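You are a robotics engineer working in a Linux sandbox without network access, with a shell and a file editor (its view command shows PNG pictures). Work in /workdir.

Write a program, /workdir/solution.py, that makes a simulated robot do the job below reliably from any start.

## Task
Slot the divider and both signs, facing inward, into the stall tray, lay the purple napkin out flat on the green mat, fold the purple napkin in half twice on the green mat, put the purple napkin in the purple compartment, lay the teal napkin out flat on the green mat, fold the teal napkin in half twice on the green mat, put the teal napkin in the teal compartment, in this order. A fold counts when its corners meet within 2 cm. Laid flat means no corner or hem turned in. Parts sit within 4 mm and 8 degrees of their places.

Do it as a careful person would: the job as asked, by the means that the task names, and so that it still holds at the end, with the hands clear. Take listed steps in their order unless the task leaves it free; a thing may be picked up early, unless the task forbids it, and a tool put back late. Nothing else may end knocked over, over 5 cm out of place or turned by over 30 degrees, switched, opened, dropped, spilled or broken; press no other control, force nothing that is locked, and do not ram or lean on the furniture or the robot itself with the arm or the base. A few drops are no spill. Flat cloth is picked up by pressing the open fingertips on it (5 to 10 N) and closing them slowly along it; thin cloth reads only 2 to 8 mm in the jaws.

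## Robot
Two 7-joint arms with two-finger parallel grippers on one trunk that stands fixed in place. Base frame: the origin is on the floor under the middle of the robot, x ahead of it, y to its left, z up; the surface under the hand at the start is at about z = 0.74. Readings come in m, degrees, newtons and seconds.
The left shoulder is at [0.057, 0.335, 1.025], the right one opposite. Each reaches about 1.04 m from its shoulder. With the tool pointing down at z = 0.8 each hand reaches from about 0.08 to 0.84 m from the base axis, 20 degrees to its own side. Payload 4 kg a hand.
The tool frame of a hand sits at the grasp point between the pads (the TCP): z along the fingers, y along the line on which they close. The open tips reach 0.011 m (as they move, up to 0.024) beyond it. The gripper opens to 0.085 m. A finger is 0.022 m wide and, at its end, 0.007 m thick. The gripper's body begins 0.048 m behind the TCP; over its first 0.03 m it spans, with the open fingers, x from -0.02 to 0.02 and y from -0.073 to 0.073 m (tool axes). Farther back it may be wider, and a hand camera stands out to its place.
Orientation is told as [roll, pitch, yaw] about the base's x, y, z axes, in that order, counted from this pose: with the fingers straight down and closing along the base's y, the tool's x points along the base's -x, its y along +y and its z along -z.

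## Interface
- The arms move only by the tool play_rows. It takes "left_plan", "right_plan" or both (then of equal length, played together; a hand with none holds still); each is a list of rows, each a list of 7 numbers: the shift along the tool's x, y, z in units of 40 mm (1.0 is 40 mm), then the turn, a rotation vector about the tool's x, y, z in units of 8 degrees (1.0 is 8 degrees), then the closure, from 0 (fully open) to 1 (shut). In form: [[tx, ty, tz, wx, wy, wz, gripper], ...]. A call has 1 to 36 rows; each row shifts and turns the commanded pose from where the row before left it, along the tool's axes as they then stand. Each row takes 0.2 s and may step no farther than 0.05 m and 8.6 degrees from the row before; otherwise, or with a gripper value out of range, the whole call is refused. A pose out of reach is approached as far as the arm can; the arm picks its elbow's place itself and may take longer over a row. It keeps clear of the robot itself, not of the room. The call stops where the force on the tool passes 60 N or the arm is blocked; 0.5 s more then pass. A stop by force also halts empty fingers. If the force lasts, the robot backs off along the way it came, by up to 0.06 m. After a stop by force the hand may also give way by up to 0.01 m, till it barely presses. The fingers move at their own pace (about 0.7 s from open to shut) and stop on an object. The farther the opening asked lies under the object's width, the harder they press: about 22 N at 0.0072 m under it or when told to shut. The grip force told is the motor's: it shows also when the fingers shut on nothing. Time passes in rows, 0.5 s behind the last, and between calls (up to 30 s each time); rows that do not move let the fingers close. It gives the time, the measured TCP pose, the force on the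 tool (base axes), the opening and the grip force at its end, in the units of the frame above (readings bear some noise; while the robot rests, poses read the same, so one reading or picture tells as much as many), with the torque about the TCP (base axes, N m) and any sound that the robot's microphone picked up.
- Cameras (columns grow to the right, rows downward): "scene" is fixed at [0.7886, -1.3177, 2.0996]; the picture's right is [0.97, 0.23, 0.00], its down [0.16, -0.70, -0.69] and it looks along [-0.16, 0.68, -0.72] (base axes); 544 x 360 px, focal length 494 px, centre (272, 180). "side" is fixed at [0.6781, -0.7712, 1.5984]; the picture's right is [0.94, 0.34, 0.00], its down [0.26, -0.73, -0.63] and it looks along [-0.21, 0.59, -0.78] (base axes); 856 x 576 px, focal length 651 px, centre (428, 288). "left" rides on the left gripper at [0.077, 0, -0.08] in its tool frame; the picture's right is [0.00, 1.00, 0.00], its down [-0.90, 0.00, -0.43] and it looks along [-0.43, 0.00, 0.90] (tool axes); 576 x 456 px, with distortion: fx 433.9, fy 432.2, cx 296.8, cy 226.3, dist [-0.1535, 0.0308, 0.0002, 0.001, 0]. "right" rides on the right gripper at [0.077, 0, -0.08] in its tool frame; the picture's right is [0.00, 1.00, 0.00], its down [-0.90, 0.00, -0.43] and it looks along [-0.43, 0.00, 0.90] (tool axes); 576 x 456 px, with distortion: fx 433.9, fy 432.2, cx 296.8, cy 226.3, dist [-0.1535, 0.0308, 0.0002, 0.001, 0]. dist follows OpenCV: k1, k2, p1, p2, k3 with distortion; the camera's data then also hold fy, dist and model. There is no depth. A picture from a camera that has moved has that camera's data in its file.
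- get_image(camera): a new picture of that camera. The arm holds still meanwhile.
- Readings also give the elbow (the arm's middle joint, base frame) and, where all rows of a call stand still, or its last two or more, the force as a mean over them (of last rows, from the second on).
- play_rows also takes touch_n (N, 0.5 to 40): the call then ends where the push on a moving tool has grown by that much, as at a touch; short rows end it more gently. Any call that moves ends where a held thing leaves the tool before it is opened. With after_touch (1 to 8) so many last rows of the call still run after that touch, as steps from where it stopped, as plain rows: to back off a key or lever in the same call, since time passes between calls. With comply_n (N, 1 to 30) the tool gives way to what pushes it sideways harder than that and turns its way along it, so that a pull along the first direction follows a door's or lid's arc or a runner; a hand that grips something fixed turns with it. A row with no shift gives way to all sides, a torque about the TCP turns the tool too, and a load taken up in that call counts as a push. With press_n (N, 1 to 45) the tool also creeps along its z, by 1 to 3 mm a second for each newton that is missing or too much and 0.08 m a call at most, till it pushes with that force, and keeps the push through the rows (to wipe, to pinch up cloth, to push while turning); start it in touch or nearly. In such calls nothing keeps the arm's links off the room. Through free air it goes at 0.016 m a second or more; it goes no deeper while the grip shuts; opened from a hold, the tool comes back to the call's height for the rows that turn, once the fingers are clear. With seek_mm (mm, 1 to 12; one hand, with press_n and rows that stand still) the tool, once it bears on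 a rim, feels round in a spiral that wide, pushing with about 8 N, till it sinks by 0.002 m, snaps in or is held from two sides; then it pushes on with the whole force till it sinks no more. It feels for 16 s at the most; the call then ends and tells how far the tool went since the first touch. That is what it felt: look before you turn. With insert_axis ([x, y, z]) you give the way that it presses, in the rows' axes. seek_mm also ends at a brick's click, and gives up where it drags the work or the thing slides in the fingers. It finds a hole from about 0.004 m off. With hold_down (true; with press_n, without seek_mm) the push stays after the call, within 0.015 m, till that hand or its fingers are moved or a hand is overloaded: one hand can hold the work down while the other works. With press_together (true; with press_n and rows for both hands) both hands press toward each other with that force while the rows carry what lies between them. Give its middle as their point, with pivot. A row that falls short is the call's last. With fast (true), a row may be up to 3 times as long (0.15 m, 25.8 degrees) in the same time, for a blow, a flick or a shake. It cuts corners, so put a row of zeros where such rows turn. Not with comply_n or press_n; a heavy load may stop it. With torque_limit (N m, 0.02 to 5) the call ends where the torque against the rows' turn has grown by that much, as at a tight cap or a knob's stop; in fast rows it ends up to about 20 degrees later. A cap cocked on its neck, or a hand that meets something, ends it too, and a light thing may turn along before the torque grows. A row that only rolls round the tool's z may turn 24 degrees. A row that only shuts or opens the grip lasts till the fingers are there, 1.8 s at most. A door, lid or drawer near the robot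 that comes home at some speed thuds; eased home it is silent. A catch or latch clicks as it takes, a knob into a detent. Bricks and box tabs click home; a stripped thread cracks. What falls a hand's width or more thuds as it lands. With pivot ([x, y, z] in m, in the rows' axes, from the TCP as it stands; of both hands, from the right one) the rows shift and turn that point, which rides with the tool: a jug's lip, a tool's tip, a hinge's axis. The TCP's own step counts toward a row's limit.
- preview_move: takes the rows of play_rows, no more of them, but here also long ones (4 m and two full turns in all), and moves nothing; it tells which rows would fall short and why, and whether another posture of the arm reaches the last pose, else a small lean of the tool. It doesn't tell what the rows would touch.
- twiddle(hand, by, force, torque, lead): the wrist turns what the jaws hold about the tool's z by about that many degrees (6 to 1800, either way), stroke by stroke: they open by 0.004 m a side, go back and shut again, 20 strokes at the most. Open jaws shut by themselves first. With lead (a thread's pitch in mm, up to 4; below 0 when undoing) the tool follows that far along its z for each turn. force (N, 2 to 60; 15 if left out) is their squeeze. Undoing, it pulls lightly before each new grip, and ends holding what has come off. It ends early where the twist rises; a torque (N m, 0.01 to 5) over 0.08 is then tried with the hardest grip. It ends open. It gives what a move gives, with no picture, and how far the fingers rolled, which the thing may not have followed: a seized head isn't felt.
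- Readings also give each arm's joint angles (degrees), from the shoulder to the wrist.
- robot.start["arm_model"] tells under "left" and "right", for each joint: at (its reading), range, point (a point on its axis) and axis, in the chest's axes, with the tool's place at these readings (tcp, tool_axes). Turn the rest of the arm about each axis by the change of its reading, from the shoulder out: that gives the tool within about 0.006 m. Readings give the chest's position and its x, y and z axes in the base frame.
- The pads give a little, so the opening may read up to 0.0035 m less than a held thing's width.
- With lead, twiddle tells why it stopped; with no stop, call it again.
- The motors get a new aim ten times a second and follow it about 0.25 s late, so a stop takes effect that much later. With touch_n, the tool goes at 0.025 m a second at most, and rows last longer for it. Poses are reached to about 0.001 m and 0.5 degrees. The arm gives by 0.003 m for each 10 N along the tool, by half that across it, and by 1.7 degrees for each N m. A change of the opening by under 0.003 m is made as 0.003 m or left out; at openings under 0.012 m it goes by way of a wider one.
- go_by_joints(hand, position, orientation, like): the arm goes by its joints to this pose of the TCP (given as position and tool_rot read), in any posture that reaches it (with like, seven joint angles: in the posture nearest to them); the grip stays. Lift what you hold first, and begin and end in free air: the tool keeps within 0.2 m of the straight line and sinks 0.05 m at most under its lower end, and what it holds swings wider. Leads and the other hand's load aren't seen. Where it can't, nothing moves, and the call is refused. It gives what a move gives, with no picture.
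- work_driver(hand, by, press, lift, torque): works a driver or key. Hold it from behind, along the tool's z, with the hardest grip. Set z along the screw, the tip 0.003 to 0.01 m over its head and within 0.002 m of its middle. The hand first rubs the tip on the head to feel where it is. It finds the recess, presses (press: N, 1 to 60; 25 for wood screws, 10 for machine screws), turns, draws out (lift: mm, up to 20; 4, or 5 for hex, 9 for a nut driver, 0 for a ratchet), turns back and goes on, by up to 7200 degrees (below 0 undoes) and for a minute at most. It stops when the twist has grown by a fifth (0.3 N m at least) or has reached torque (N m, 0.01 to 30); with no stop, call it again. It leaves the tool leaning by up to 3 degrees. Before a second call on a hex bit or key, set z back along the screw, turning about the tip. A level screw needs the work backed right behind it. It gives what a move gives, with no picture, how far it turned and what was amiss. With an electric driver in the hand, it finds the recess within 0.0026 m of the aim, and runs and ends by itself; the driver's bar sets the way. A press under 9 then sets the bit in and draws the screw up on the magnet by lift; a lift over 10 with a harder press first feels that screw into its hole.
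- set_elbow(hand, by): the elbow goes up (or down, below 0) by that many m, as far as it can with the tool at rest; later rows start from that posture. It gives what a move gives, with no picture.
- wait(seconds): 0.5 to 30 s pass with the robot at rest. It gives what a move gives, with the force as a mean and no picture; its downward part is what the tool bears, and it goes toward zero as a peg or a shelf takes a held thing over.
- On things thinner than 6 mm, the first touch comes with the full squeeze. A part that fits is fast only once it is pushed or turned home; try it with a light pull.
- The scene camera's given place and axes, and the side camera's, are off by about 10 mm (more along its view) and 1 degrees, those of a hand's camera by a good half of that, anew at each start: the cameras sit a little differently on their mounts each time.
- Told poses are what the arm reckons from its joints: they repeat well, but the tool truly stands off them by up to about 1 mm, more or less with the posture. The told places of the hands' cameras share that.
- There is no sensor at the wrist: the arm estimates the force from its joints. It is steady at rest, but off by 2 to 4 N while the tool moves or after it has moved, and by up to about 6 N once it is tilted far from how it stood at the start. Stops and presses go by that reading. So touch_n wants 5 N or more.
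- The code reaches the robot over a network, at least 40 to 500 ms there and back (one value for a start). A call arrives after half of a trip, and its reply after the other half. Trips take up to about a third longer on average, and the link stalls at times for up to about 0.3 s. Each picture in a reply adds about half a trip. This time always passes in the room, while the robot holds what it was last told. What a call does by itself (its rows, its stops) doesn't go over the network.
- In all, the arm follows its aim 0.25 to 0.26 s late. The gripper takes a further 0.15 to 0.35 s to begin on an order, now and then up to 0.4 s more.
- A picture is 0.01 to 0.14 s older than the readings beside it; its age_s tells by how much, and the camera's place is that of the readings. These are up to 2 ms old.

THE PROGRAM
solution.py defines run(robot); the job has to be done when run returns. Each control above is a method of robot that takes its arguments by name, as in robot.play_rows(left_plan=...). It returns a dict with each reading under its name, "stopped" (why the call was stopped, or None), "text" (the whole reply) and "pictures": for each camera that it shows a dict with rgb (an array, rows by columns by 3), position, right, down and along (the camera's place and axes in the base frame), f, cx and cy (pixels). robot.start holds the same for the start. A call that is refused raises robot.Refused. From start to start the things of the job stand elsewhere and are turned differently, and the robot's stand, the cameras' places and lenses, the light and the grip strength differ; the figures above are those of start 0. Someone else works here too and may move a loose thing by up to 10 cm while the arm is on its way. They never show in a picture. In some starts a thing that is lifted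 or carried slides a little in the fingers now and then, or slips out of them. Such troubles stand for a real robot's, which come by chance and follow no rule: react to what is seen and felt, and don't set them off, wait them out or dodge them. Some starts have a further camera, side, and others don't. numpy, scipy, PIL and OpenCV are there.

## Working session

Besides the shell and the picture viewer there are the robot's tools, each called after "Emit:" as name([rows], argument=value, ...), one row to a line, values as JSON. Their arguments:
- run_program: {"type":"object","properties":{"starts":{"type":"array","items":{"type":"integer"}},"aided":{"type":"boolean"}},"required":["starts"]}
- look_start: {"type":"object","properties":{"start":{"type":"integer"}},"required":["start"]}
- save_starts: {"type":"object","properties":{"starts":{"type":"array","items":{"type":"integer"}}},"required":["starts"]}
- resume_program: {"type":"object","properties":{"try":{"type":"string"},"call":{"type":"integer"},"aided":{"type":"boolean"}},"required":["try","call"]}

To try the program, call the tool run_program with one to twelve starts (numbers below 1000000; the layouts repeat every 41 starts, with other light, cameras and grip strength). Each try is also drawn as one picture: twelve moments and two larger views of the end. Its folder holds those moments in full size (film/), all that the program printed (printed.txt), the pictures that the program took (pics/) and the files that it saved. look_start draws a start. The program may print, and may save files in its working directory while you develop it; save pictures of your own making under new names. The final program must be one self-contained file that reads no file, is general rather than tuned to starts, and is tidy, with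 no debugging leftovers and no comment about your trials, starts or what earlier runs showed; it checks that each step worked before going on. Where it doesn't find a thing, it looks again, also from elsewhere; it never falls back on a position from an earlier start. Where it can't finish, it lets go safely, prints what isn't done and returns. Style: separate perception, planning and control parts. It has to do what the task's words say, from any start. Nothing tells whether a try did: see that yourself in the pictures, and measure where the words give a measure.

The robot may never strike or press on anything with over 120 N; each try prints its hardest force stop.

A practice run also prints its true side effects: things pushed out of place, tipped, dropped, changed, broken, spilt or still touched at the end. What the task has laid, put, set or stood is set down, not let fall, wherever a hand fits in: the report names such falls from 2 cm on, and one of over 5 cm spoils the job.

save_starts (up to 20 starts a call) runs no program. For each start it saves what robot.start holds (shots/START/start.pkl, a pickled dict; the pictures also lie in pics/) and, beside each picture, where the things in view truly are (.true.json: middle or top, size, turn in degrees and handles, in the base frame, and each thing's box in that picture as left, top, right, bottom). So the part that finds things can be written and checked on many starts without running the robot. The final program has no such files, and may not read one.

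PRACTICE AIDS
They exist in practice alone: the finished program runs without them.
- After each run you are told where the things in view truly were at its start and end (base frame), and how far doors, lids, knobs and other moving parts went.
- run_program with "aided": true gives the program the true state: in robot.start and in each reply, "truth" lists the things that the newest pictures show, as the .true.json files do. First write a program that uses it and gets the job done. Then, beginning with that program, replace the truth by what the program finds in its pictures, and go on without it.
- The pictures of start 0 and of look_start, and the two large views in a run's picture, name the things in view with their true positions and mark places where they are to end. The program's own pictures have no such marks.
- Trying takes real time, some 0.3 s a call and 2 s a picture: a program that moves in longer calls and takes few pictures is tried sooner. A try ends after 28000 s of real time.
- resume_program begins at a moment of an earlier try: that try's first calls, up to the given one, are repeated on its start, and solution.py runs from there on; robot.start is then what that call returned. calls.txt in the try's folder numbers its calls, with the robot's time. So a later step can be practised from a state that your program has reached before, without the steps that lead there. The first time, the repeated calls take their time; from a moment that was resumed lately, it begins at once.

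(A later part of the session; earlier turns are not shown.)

View /workdir/v/a.png

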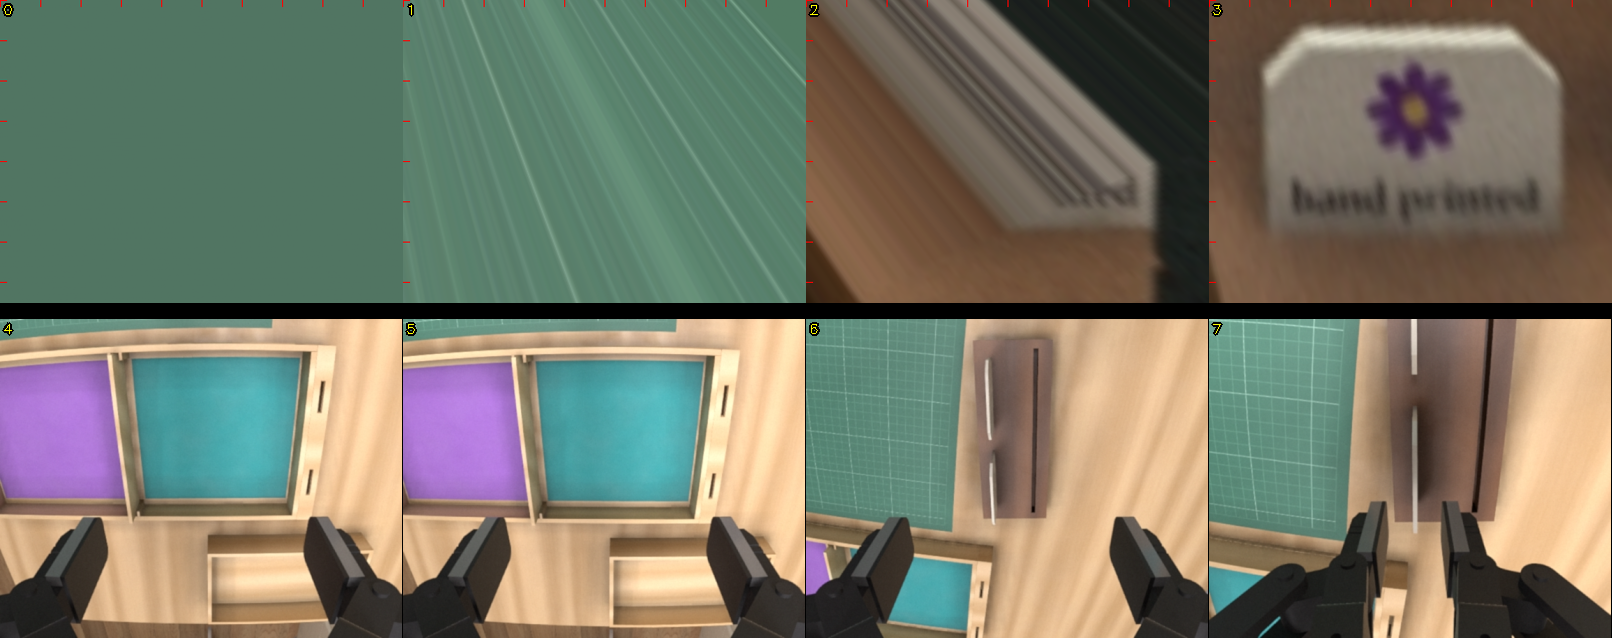

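```bash
cd /workdir; wc -l src/*.py; cat build.sh; cat src/a_head.py; cat src/b_see.py
```

```text
  106 src/a_head.py
  525 src/b_see.py
  254 src/c_plan.py
  158 src/d_control.py
  381 src/e_job.py
   93 src/z_dev.py
 1517 total
cd /workdir; cat src/[a-e]_*.py > solution.py
[ "$1" = dev ] && cat src/z_dev.py ${2:-var.py} >> solution.py
python -m pyflakes solution.py 2>/dev/null; python -c "import solution"
"""Fit out the stall tray, fold both napkins on the mat and put each in its compartment.

The file has four parts: perception (pictures to places), planning (places to tool
paths), control (tool paths to robot calls) and the job, which chains and checks them.
Lengths are in metres and angles in degrees, in the base frame unless said otherwise.
"""
from dataclasses import dataclass, replace
from functools import partial

import cv2
import numpy as np
from scipy.ndimage import gaussian_filter1d
from scipy.optimize import least_squares
from scipy.spatial.transform import Rotation

# ======================================================================================
# Shapes of the things and of the robot
# ======================================================================================

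TABLE = 0.74
MAT_SIZE = (0.36, 0.44)
MAT_GRID = 0.05
NAPKIN = 0.28

# The tray's own x runs from the purple end to the sign rail.
TRAY_SIZE = (0.406, 0.196)
TRAY_INSIDE = (-0.197, 0.179, 0.092)
TRAY_FLOOR = 0.745
TRAY_RIM = 0.774
FELT_SIZE = (0.1766, 0.168)
FELT_X = {"purple": -0.1062, "teal": 0.0888}
COMPARTMENT_X = {"purple": -0.104, "teal": 0.086}

# The block in which the parts stand at first; its own x runs from the signs to the divider.
BLOCK_SIZE = (0.076, 0.2)
BLOCK_TOP = 0.76


@dataclass(frozen=True)
class Part:
    """An upright board. Its size is thickness, length and height; places are those of its foot's middle."""
    name: str
    size: tuple
    stand: tuple
    seat: tuple

    @property
    def corners(self):
        return np.array([[x, y, z] for x in (-0.5, 0.5) for y in (-0.5, 0.5) for z in (0, 1)]) * self.size


DIVIDER = Part("divider", (0.004, 0.183, 0.044), (0.022, 0.0, 0.745), (-0.009, 0.0, TRAY_FLOOR))
SIGNS = tuple(Part(name, (0.002, 0.072, 0.06), (-0.022, y, 0.746), (0.194, y, 0.76))
              for name, y in (("first sign", -0.048), ("second sign", 0.048)))

HANDS = ("left", "right")
SIDE = {"left": 1, "right": -1}
FINGERS_DOWN = np.diag([-1.0, 1.0, -1.0])
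FULL_OPENING = 0.085
FINGER_WIDTH = 0.022
FINGER_THICKNESS = 0.007
CAMERA_PLACE = np.array([0.077, 0.0, -0.08])
CAMERA_TILT = 25.5

X, Y, Z = np.eye(3)


class Trouble(Exception):
    """A step did not work."""


def turn_about_z(degrees):
    return Rotation.from_euler("z", degrees, degrees=True).as_matrix()


def tip_reach(opening):
    """How far the fingertips reach beyond the TCP at this opening."""
    return 0.024 - 0.0125 * (opening / FULL_OPENING) ** 3


@dataclass(frozen=True)
class Place:
    """Where a thing lies on the table and how it is turned."""
    x: float
    y: float
    yaw: float = 0.0

    @property
    def axes(self):
        return turn_about_z(self.yaw)

    def at(self, x=0.0, y=0.0, z=TABLE):
        return self.to_base(np.array([x, y, z]))

    def to_base(self, points):
        return points @ self.axes.T + [self.x, self.y, 0.0]

    def to_own(self, points):
        return (points - np.array([self.x, self.y, 0.0])) @ self.axes

    def shifted(self, x=0.0, y=0.0):
        return Place(*self.at(x, y)[:2], self.yaw)

    def distance(self, other):
        return float(np.hypot(self.x - other.x, self.y - other.y))


# ======================================================================================
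# Perception
# ======================================================================================

# Weights on log(R, G, B) that tell a surface from what lies around it.
GREENER = np.array([-1.0, 1.0, 0.0])
BLUER = np.array([-1.0, 0.0, 1.0])
MORE_PURPLE = np.array([0.0, -1.0, 1.0])
LESS_GREEN = np.array([1.0, -2.0, 1.0])
BRIGHTER = np.ones(3) / 3
DARK_LEVEL = 15.0


class Picture:
    """One picture with the camera's projection, corrected by the camera's true seat on its mount."""

    def __init__(self, data, mount=np.zeros(6), cast=np.zeros(3)):
        self.rgb = np.asarray(data["rgb"], np.float32)
        self.log = (np.log(self.rgb + DARK_LEVEL) - cast).astype(np.float32)
        self.told_place = np.array(data["position"], float)
        self.told_axes = np.array([data["right"], data["down"], data["along"]], float).T
        self.focal = np.array([data["f"], data.get("fy", data["f"])], float)
        self.centre = np.array([data["cx"], data["cy"]], float)
        self.distortion = np.array(data.get("dist", np.zeros(5)), float)
        self.clear = np.ones(self.rgb.shape[:2], np.uint8)
        self.set_mount(mount)

    def set_mount(self, mount):
        self.place = self.told_place + self.told_axes @ mount[:3]
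        self.axes = self.told_axes @ Rotation.from_rotvec(mount[3:]).as_matrix()

    def hide_fingers(self):
        """Leave out the dark shapes that reach in from the lower border of a hand's picture."""
        value = cv2.GaussianBlur(self.rgb, (0, 0), 1.5).max(axis=2)
        half = len(value) // 2
        dark = (value < 0.42 * np.median(value[:half])).astype(np.uint8)
        dark[:half] = 0
        dark = cv2.morphologyEx(dark, cv2.MORPH_OPEN, np.ones((7, 7), np.uint8))
        _, labels = cv2.connectedComponents(dark)
        fingers = np.isin(labels, labels[-1][labels[-1] > 0]).astype(np.uint8)
        self.clear = 1 - cv2.dilate(fingers, np.ones((45, 71), np.uint8))

    def hide(self, points):
        """Leave out what a body with these corners covers."""
        hull = cv2.convexHull(self.project(points).astype(np.int32))
        cv2.fillConvexPoly(self.clear, hull, 0)
        cv2.polylines(self.clear, [hull], True, 0, 30)

    def from_tool(self, points):
        """Base-frame places of points that are given in the tool frame of this camera's hand."""
        sin, cos = np.sin(np.radians(CAMERA_TILT)), np.cos(np.radians(CAMERA_TILT))
        camera_axes = np.array([[0, 1, 0], [-cos, 0, -sin], [-sin, 0, cos]]).T
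        return (points - CAMERA_PLACE) @ camera_axes @ self.told_axes.T + self.told_place

    def project(self, points):
        seen = (points - self.place) @ self.axes
        depth = np.maximum(seen[..., 2], 1e-3)
        x, y = seen[..., 0] / depth, seen[..., 1] / depth
        r2 = np.minimum(x * x + y * y, 1.5)
        k1, k2, p1, p2, k3 = self.distortion
        gain = 1 + r2 * (k1 + r2 * (k2 + r2 * k3))
        bent = np.stack([x * gain + 2 * p1 * x * y + p2 * (r2 + 2 * x * x),
                         y * gain + p1 * (r2 + 2 * y * y) + 2 * p2 * x * y], axis=-1)
        return bent * self.focal + self.centre

    def read(self, pixels, with_fingers=False):
        """Log colours at a grid of pixels, and where they are to be trusted."""
        u, v = pixels[..., 0].astype(np.float32), pixels[..., 1].astype(np.float32)
        clear = np.ones_like(self.clear) if with_fingers else self.clear
        seen = cv2.remap(clear[:-1, :-1], u - 0.5, v - 0.5, cv2.INTER_NEAREST) > 0
        return cv2.remap(self.log, u, v, cv2.INTER_LINEAR, borderMode=cv2.BORDER_REPLICATE), seen


class TopView:
    """A picture redrawn as a map of a level plane: rows run along the place's x, columns along its y."""

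    def __init__(self, picture, place, size, cell, z=TABLE):
        self.place, self.cell = place, cell
        self.xs, self.ys = (np.arange(-round(s / 2 / cell), round(s / 2 / cell) + 1) * cell for s in size)
        x, y = np.meshgrid(self.xs, self.ys, indexing="ij")
        self.points = place.to_base(np.stack([x, y, np.full_like(x, z)], axis=-1))
        self.log, self.seen = picture.read(picture.project(self.points))

    def tints(self):
        """Green over red, blue over green, and brightness."""
        log = cv2.GaussianBlur(self.log, (0, 0), 1.0)
        return log @ GREENER, log @ MORE_PURPLE, log @ BRIGHTER

    def best_match(self, patches, yaws, rim=0.02):
        """Best place and its score (up to 1) for rectangles, each given as (mask, x offset, size)."""
        reach = max(abs(offset) + np.hypot(*size) / 2 for _, offset, size in patches) + 2 * rim
        steps = np.arange(-int(reach / self.cell), int(reach / self.cell) + 1) * self.cell
        grid = np.stack(np.meshgrid(steps, steps, indexing="ij"), axis=-1)
        best = (-np.inf, None)
        for yaw in yaws:
            own = grid @ turn_about_z(yaw)[:2, :2]
            score = 0
            for mask, offset, size in patches:
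                beyond = np.max(np.abs(own - [offset, 0]) - np.array(size) / 2, axis=-1)
                inside = np.clip(0.5 - beyond / self.cell, 0, 1)
                around = (beyond < rim) * (1 - inside)
                kernel = (inside / inside.sum() - 0.5 * around / around.sum()).astype(np.float32)
                field = np.where(self.seen, mask, 0.4).astype(np.float32)
                score = score + cv2.filter2D(field, -1, kernel, borderType=cv2.BORDER_CONSTANT) / len(patches)
            i, j = np.unravel_index(np.argmax(score), score.shape)
            if score[i, j] > best[0]:
                best = (float(score[i, j]), Place(*self.points[i, j, :2], self.place.yaw + yaw))
        return best[1], best[0]


@dataclass
class Marks:
    """Points on the edges or drawn lines of a thing, in its own frame."""
    points: np.ndarray
    along: np.ndarray
    outward: np.ndarray
    weights: np.ndarray

    @staticmethod
    def line(start, end, outward, weights, spacing=0.008):
        start, end = np.array(start, float), np.array(end, float)
        length = np.linalg.norm(end - start)
        points = np.linspace(start, end, int(length / spacing) + 2)
        return Marks(points, *(np.tile(v, (len(points), 1)) for v in ((end - start) / length, outward, weights)))

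    @staticmethod
    def outline(size, z, weights, x=0.0, margin=0.008, spacing=0.008):
        sides = []
        for outward, along, depth, length in ((X, Y, *size), (-X, Y, *size), (Y, X, *size[::-1]), (-Y, X, *size[::-1])):
            middle, half = np.array([x, 0, z]) + outward * depth / 2, along * (length / 2 - margin)
            sides.append(Marks.line(middle - half, middle + half, outward, weights, spacing))
        return Marks.join(sides)

    @staticmethod
    def join(parts):
        return Marks(*(np.concatenate([getattr(p, name) for p in parts])
                       for name in ("points", "along", "outward", "weights")))

    def only(self, keep):
        return Marks(self.points[keep], self.along[keep], self.outward[keep], self.weights[keep])


@dataclass
class Sighting:
    """Where marks were found in a picture, and the direction across them there."""
    picture: Picture
    marks: Marks
    pixels: np.ndarray
    across: np.ndarray
    scale: np.ndarray

    def misfit(self, to_base):
        """Pixels by which the marks, so placed, lie outside of where they were found."""
        return np.sum((self.picture.project(to_base(self.marks.points)) - self.pixels) * self.across, axis=1)


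def sight(picture, marks, to_base, reach, least=0.2, drawn=False, smear=3, with_fingers=False):
    """Search across each mark for the strongest colour step, or for a bright drawn line."""
    pixels = picture.project(to_base(marks.points))
    along = picture.project(to_base(marks.points + 0.001 * marks.along)) - pixels
    along /= np.linalg.norm(along, axis=1, keepdims=True) + 1e-9
    across = along[:, ::-1] * [1, -1]
    scale = np.sum((picture.project(to_base(marks.points + 0.001 * marks.outward)) - pixels) * across, axis=1) / 0.001
    across, scale = across * np.sign(scale)[:, None], np.abs(scale)
    height, width = picture.clear.shape
    keep = np.all((pixels > -40) & (pixels < [width + 40, height + 40]), axis=1) & (scale > 100)
    marks, pixels, along, across, scale = marks.only(keep), pixels[keep], along[keep], across[keep], scale[keep]
    if not keep.any():
        return Sighting(picture, marks, pixels, across, scale)

    flank = 8
    steps = np.arange(-int(2 * reach * scale.max()) - flank - 2, int(2 * reach * scale.max()) + flank + 3) * 0.5
    line = pixels[:, None] + steps[None, :, None] * across[:, None]
    profile, seen = 0, True
    for shift in range(-smear, smear + 1):
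        log, clear = picture.read(line + shift * along[:, None], with_fingers)
        profile, seen = profile + np.einsum("ijk,ik->ij", log, marks.weights) / (2 * smear + 1), seen & clear
    seen = cv2.erode(seen.astype(np.uint8), np.ones((1, 2 * flank + 1), np.uint8), borderValue=0) > 0
    seen &= np.abs(steps) <= reach * scale[:, None] + 0.5
    response = -gaussian_filter1d(profile, 2.0, axis=1, order=2 if drawn else 1, mode="nearest")
    peak = np.clip(np.argmax(np.where(seen, response, -np.inf), axis=1), flank, len(steps) - flank - 1)
    rows = np.arange(len(peak))
    before, top, after = (response[rows, peak + k] for k in (-1, 0, 1))
    inner, outer = profile[rows, peak - flank + 2], profile[rows, peak + flank - 2]
    contrast = profile[rows, peak] - np.maximum(inner, outer) if drawn else inner - outer
    found = seen[rows, peak] & (top >= before) & (top >= after) & (contrast > least)
    offset = steps[peak] + 0.25 * (before - after) / np.minimum(before - 2 * top + after, -1e-9)
    return Sighting(picture, marks.only(found), (pixels + offset[:, None] * across)[found], across[found], scale[found])


def share_seen(picture, marks, place, reach):
    """The share of a thing's edges in view that show within reach of this place."""
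    _, in_view = picture.read(picture.project(place.to_base(marks.points))[None])
    return (len(sight(picture, marks, place.to_base, reach).scale) + 1) / (in_view.sum() + 1)


def still_there(picture, marks, place):
    return share_seen(picture, marks, place, 0.004) >= 0.4


def fit_place(picture, marks_at, guess, reaches, least=0.2):
    """Refine a place from edges. Gives it with the number of marks that bear it out both in x and in y."""
    place = guess
    for reach in reaches:
        marks = marks_at(place)
        found = sight(picture, marks, place.to_base, reach, least)
        start = np.array([place.x, place.y, place.yaw])

        def misfit(v):
            return np.r_[found.misfit(Place(*v).to_base), (v - start) * [30, 30, 0.05]]

        fit = least_squares(misfit, start, loss="cauchy", f_scale=max(0.7, 250 * reach), x_scale=[0.001, 0.001, 0.5])
        place = Place(*fit.x)
    agree = np.abs(found.marks.outward[np.abs(fit.fun[:-3]) < 0.001 * found.scale]).sum(axis=0)
    return place, int(min(agree[:2]))


# ---- The mat, and the hand cameras' calibration on it --------------------------------

MAT_TINT = (0.34, -0.16)
MAT_EDGES = Marks.outline(MAT_SIZE, TABLE, BLUER)
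MAT_LINES = Marks.join(
    [Marks.line([i * MAT_GRID, -0.175, TABLE], [i * MAT_GRID, 0.175, TABLE], X, BRIGHTER, 0.051) for i in range(-3, 4)]
    + [Marks.line([-0.125, j * MAT_GRID, TABLE], [0.125, j * MAT_GRID, TABLE], Y, BRIGHTER, 0.051) for j in range(-4, 5)])


def mat_mask(view):
    green, blue, _ = view.tints()
    return (green > 0.14) & (green < 0.55) & (blue < -0.02) & (blue < 0.1 - 0.4 * green)


def find_mat(picture, around, span):
    view = TopView(picture, around, span, 0.005)
    mat, score = view.best_match([(mat_mask(view), 0.0, MAT_SIZE)], np.arange(-20, 21, 2))
    return mat if score > 0.4 else None


def colour_cast(picture, mat):
    """What has to come off this camera's log colours for the mat to show its usual tint."""
    view = TopView(picture, mat, (0.24, 0.24), 0.004)
    green, blue, _ = (np.median(tint[view.seen]) for tint in view.tints())
    return np.array([MAT_TINT[0] - green, 0.0, blue - MAT_TINT[1]])


def finger_marks(opening):
    """The outline of both open fingertips, in the tool frame."""
    tip, edge, lines = 0.0105, 0.0096, []
    for side in (-1, 1):
        pad = side * opening / 2
        lines += [Marks.line([edge, pad + side * 0.0025, tip], [edge, pad + side * 0.0045, tip], Z, -BRIGHTER, 0.0002),
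                  Marks.line([-0.006, pad, tip], [0.006, pad, tip], -side * Y, -BRIGHTER, 0.002),
                  Marks.line([-edge, pad, tip - 0.02], [-edge, pad, tip - 0.005], -side * Y, -BRIGHTER, 0.002)]
    return Marks.join(lines)


def calibrate(turned, close, mat, opening):
    """A hand camera's seat on its mount, and the mat's place.

    `turned` are pictures of the mat between which only the wrist has turned; `close` shows
    the open fingers in front of the mat.
    """
    def mat_to_base(v):
        lean = Rotation.from_rotvec([v[9], v[10], 0]).as_matrix()
        return lambda points: Place(*v[6:9]).to_base((points - TABLE * Z) @ lean.T + TABLE * Z)

    prior = np.r_[np.zeros(6), mat.x, mat.y, mat.yaw, np.zeros(2)]
    doubt = np.array([0.01] * 3 + [0.02] * 3 + [1, 1, 100] + [0.001, 0.001])
    values = prior
    for reach in (0.045, 0.02, 0.008, 0.004, 0.003, 0.002):
        on_mat = [sight(p, MAT_EDGES, mat_to_base(values), reach, 0.35) for p in turned]
        on_tool = []
        if reach < 0.005:
            on_mat += [sight(p, MAT_LINES, mat_to_base(values), reach, 0.025, drawn=True, smear=20) for p in turned]
        if reach < 0.01:
            on_tool = [sight(close, finger_marks(opening), close.from_tool, 0.004, 0.2, with_fingers=True)]

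        def misfit(v):
            for picture in turned + [close]:
                picture.set_mount(v[:6])
            return np.concatenate([s.misfit(mat_to_base(v)) for s in on_mat]
                                  + [s.misfit(close.from_tool) for s in on_tool] + [(v - prior) / doubt])

        values = least_squares(misfit, values, loss="cauchy", f_scale=max(0.6, 150 * reach),
                               x_scale=np.minimum(doubt, [0.01] * 8 + [1] * 3)).x
    agree = np.abs(misfit(values)) < 1.0
    if agree.sum() < max(250, 0.7 * len(agree)):
        return None
    return values[:6], Place(*values[6:9])


# ---- The tray and the block ----------------------------------------------------------

FELT_WEIGHTS = {"purple": MORE_PURPLE, "teal": BLUER}


def find_tray(picture, around, span):
    view = TopView(picture, around, span, 0.005, TRAY_FLOOR)
    green, blue, _ = view.tints()
    masks = {"purple": (blue > 0.12) & (green < 0), "teal": (green > 0.4) & (green + blue > 0.36)}
    tray, score = view.best_match([(masks[c], FELT_X[c], FELT_SIZE) for c in masks], np.arange(-30, 31, 3), rim=0.012)
    return tray if score > 0.4 else None


def felt_marks(picture, tray, divided):
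    """The felts' outlines as this camera sees them: where a wall hides an edge, that wall's upper edge."""
    eye, parts = tray.to_own(picture.place), []
    near, far, side = TRAY_INSIDE
    for colour, x in FELT_X.items():
        marks = Marks.outline(FELT_SIZE, TRAY_FLOOR, FELT_WEIGHTS[colour], x, margin=0.012, spacing=0.005)
        walls = [(-X, -near, TRAY_RIM), (X, far, TRAY_RIM), (Y, side, TRAY_RIM), (-Y, side, TRAY_RIM)]
        if divided:
            inward = X * np.sign(DIVIDER.seat[0] - x)
            walls.append((inward, inward @ DIVIDER.seat - DIVIDER.size[0] / 2, DIVIDER.seat[2] + DIVIDER.size[2]))
        keep = np.ones(len(marks.points), bool)
        for outward, distance, top in walls:
            crossing = marks.points + (eye - marks.points) * ((top - marks.points[:, 2:]) / (eye[2] - marks.points[:, 2:]))
            hidden = crossing @ outward - distance
            behind = (hidden > 0) & (marks.outward @ outward > 0.5)
            marks.points[behind] = (crossing - hidden[:, None] * outward)[behind]
            keep &= (hidden < -0.003) | (marks.outward @ outward > 0.5)
        parts.append(marks.only(keep))
    return Marks.join(parts)


def fit_tray(picture, guess, divided):
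    tray, support = fit_place(picture, partial(felt_marks, picture, divided=divided), guess, (0.009, 0.004, 0.002), 0.35)
    return tray if support >= 12 else None


def find_block(picture, around, span):
    view = TopView(picture, around, span, 0.003, BLOCK_TOP)
    green, blue, _ = view.tints()
    brown = (green < -0.08) & (blue < -0.02) & (blue - green > -0.03)
    block, score = view.best_match([(brown, 0.0, BLOCK_SIZE)], np.arange(-45, 46, 3), rim=0.015)
    return block if score > 0.5 else None


def block_marks(picture, block):
    """The block's outline against the table: its foot on the sides that face the camera, else its top."""
    marks = Marks.outline(BLOCK_SIZE, BLOCK_TOP, LESS_GREEN * 2.5, margin=0.004, spacing=0.003)
    facing = np.sum((block.to_own(picture.place) - marks.points) * marks.outward, axis=1) > 0
    marks.points[facing, 2] = TABLE
    return marks


def fit_block(picture, guess):
    block, support = fit_place(picture, partial(block_marks, picture), guess, (0.007, 0.004, 0.002))
    return block if support >= 15 else None


# ---- The divider and the signs -------------------------------------------------------

FLOWER_HEIGHT = 0.045


def sign_offset(picture, place, foot):
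    """How far along and above this foot point a sign stands, by the flower on its -x face; None if none shows."""
    y, z = np.meshgrid(np.arange(-0.03, 0.03, 0.0005), np.arange(-0.025, 0.035, 0.0005))
    face = np.stack([np.full_like(y, -0.001), y, z + FLOWER_HEIGHT], axis=-1) + foot
    log, seen = picture.read(picture.project(place.to_base(face)))
    flower = seen & (cv2.GaussianBlur(log @ MORE_PURPLE, (0, 0), 1.5) > 0.2)
    if not 400 < flower.sum() < 2000:
        return None
    return np.array([y[flower].mean(), z[flower].mean()])


def divider_rise(picture, tray):
    """How high the divider's ends stand over their places, by how much purple felt it hides from the teal side."""
    x, top, rises = DIVIDER.seat[0] - DIVIDER.size[0] / 2, DIVIDER.seat[2] + DIVIDER.size[2], []
    for side in (-1, 1):
        marks = Marks.line([x, side * 0.02, top], [x, side * 0.065, top], Z, -MORE_PURPLE, 0.003)
        edge = sight(picture, marks, tray.to_base, 0.05, 0.3)
        if len(edge.scale) < 5:
            return None
        rises.append(-np.median(edge.misfit(tray.to_base) / edge.scale))
    return np.array(rises)


# ---- The napkins ---------------------------------------------------------------------

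OPEN_CORNER = (Y - X) / np.sqrt(2)
BORDER_INSET = 0.018
CORNER_COVER = 0.44
DYED_TINT = {"purple": 0.16, "teal": 0.33}
CLOTH_WEIGHTS = {"purple": MORE_PURPLE + 0.3 * BRIGHTER, "teal": BLUER + 0.5 * BRIGHTER}


def cloth_mask(view, colour, tray):
    """Where this napkin lies outside the tray, its print included."""
    green, blue, _ = view.tints()
    if colour == "purple":
        mask = (blue > 0.08) & (green < 0.05)
    else:
        mask = (green > 0.12) & (blue + 0.3 * green > MAT_TINT[1] + 0.3 * MAT_TINT[0] + 0.075)
    in_tray = np.all(np.abs(tray.to_own(view.points)[..., :2]) < np.array(TRAY_SIZE) / 2 + 0.01, axis=-1)
    return mask & ~in_tray & view.seen


def find_napkin(picture, colour, tray, around, span):
    view = TopView(picture, around, span, 0.004)
    napkin, score = view.best_match([(cloth_mask(view, colour, tray), 0.0, (NAPKIN, NAPKIN))], np.arange(-44, 45, 2), 0.015)
    return napkin if score > 0.5 else None


def hem_marks(colour):
    return Marks.outline((NAPKIN, NAPKIN), TABLE, CLOTH_WEIGHTS[colour], spacing=0.005)


def fit_napkin(picture, guess, colour):
    napkin, support = fit_place(picture, lambda _: hem_marks(colour), guess, (0.008, 0.005, 0.004), 0.2)
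    return napkin if support >= 15 else None


def lies_flat(picture, colour, napkin):
    """Whether the hems show along the outline of the whole square."""
    return share_seen(picture, hem_marks(colour), napkin, 0.008) > 0.8


def midline_point(picture, colour, napkin, y):
    """The point halfway between the two hems, at this y of a flat napkin."""
    middle = 0.0
    for side in (-1, 1):
        marks = Marks.line([side * NAPKIN / 2, y - 0.03, TABLE], [side * NAPKIN / 2, y + 0.015, TABLE], side * X,
                           CLOTH_WEIGHTS[colour], 0.003)
        hem = sight(picture, marks, napkin.to_base, 0.007, 0.2)
        if len(hem.scale) >= 5:
            middle -= side * np.median(hem.misfit(napkin.to_base) / hem.scale) / 2
    return napkin.at(middle, y)


def disc(radius):
    return (np.hypot(*np.mgrid[-radius:radius + 1, -radius:radius + 1]) < radius + 0.3).astype(np.uint8)


def largest_patch(mask):
    _, labels, stats, _ = cv2.connectedComponentsWithStats(mask.astype(np.uint8), connectivity=4)
    return labels == 1 + np.argmax(np.r_[stats[1:, cv2.CC_STAT_AREA], 0])


class Packet:
    """The outline of a folded napkin, measured in the frame of `place`."""

    def __init__(self, view, mask):
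        mask = cv2.morphologyEx(mask.astype(np.uint8), cv2.MORPH_OPEN, np.ones((5, 5), np.uint8))
        outlines, _ = cv2.findContours(mask, cv2.RETR_EXTERNAL, cv2.CHAIN_APPROX_NONE)
        if not outlines:
            raise Trouble("the napkin is not to be seen")
        self.mask = cv2.drawContours(np.zeros_like(mask), [max(outlines, key=cv2.contourArea)], 0, 1, -1) > 0
        self.view, self.place = view, view.place
        self.area = self.mask.sum() * view.cell ** 2
        self.whole = bool(view.seen[cv2.dilate(self.mask.astype(np.uint8), np.ones((5, 5), np.uint8)) > 0].all())
        self.middle = view.points[self.mask].mean(axis=0)

    def span_x(self, y, half=0.012):
        """Near and far end of the cloth along the line at this y."""
        return self._span(self.mask.T, self.view.ys, self.view.xs, y, half)

    def span_y(self, x, half=0.012):
        return self._span(self.mask, self.view.xs, self.view.ys, x, half)

    def corners(self):
        """The loose corners that show: the top layer's, by its printed border, and those that stick out below it."""
        mask, grid = self.mask.astype(np.uint8), self.place.to_own(self.view.points)
        outward = grid @ OPEN_CORNER

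        def tip(region):
            return grid[region][np.argsort(outward[region])[-3:]].mean(axis=0)

        corners = [tip(self.mask)]
        bright = self.view.log @ BRIGHTER
        border = cv2.morphologyEx(bright.astype(np.float32), cv2.MORPH_BLACKHAT, np.ones((7, 7), np.uint8)) > 0.1
        inner = largest_patch(cv2.erode(mask, disc(3)) & ~cv2.dilate(border.astype(np.uint8), disc(1)))
        if inner.any() and (corners[0] - tip(inner)) @ OPEN_CORNER > 0.01:
            corners.append(tip(inner) + BORDER_INSET * OPEN_CORNER)

        cover = cv2.filter2D(cv2.GaussianBlur(mask.astype(np.float32), (0, 0), 1.0), -1, disc(6) / disc(6).sum())
        rim = self.mask & (cv2.erode(mask, disc(1)) == 0) & (outward > outward[self.mask].max() - 0.02)
        cover[~rim] = 1.0
        corners += list(grid[(cover < CORNER_COVER) & (cover == cv2.erode(cover, disc(3)))])
        return np.array(corners)

    def corner_spread(self):
        corners = self.corners()
        return float(np.linalg.norm(corners[:, None] - corners, axis=2).max())

    def _span(self, mask, lines, steps, at, half):
        rows = mask[(np.abs(lines - at) <= half) & mask.any(axis=1)]
        if not len(rows):
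            raise Trouble("the napkin is not where its outline should be")
        return (float(np.median(steps[rows.argmax(axis=1)])) - self.view.cell / 2,
                float(np.median(steps[::-1][rows[:, ::-1].argmax(axis=1)])) + self.view.cell / 2)


def packet_on_mat(picture, colour, tray, around):
    """A folded napkin, in a frame at its middle whose y runs along its long hems."""
    def outline(place):
        view = TopView(picture, place, (0.36, 0.44), 0.001, TABLE + 0.001)
        return Packet(view, cloth_mask(view, colour, tray))

    packet = outline(around)
    packet = outline(Place(*packet.middle[:2], around.yaw))
    base = 0.32 * np.ptp(packet.span_y(0.0))
    slope = (packet.span_x(-base)[0] - packet.span_x(base)[0]) / (2 * base)
    return outline(Place(*packet.middle[:2], around.yaw + np.degrees(np.arctan(slope))))


def packet_unmoved(picture, colour, tray, packet):
    view = TopView(picture, packet.place, (0.36, 0.44), 0.001, TABLE + 0.001)
    before = packet.mask & view.seen
    return np.sum(cloth_mask(view, colour, tray) & before) >= 0.8 * before.sum()


def packet_in_tray(picture, colour, tray):
    """A folded napkin on felt of its own hue, from which it differs by being paler."""
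    view = TopView(picture, tray.shifted(COMPARTMENT_X[colour]), (0.184, 0.184), 0.001, TRAY_FLOOR + 0.002)
    green, blue, bright = view.tints()
    tint = blue if colour == "purple" else green
    dyed = cv2.erode((view.seen & (tint > DYED_TINT[colour])).astype(np.uint8), np.ones((5, 5), np.uint8)) > 0
    if dyed.sum() < 0.3 * dyed.size:
        raise Trouble(f"the {colour} compartment is not to be seen")
    paleness = bright - 3 * tint
    level = np.mean(np.percentile(paleness[dyed], (12, 75)))
    pale = cv2.morphologyEx((dyed & (paleness > level)).astype(np.uint8), cv2.MORPH_OPEN, np.ones((2, 2), np.uint8))
    return Packet(view, cv2.morphologyEx(pale, cv2.MORPH_CLOSE, disc(4)))
```

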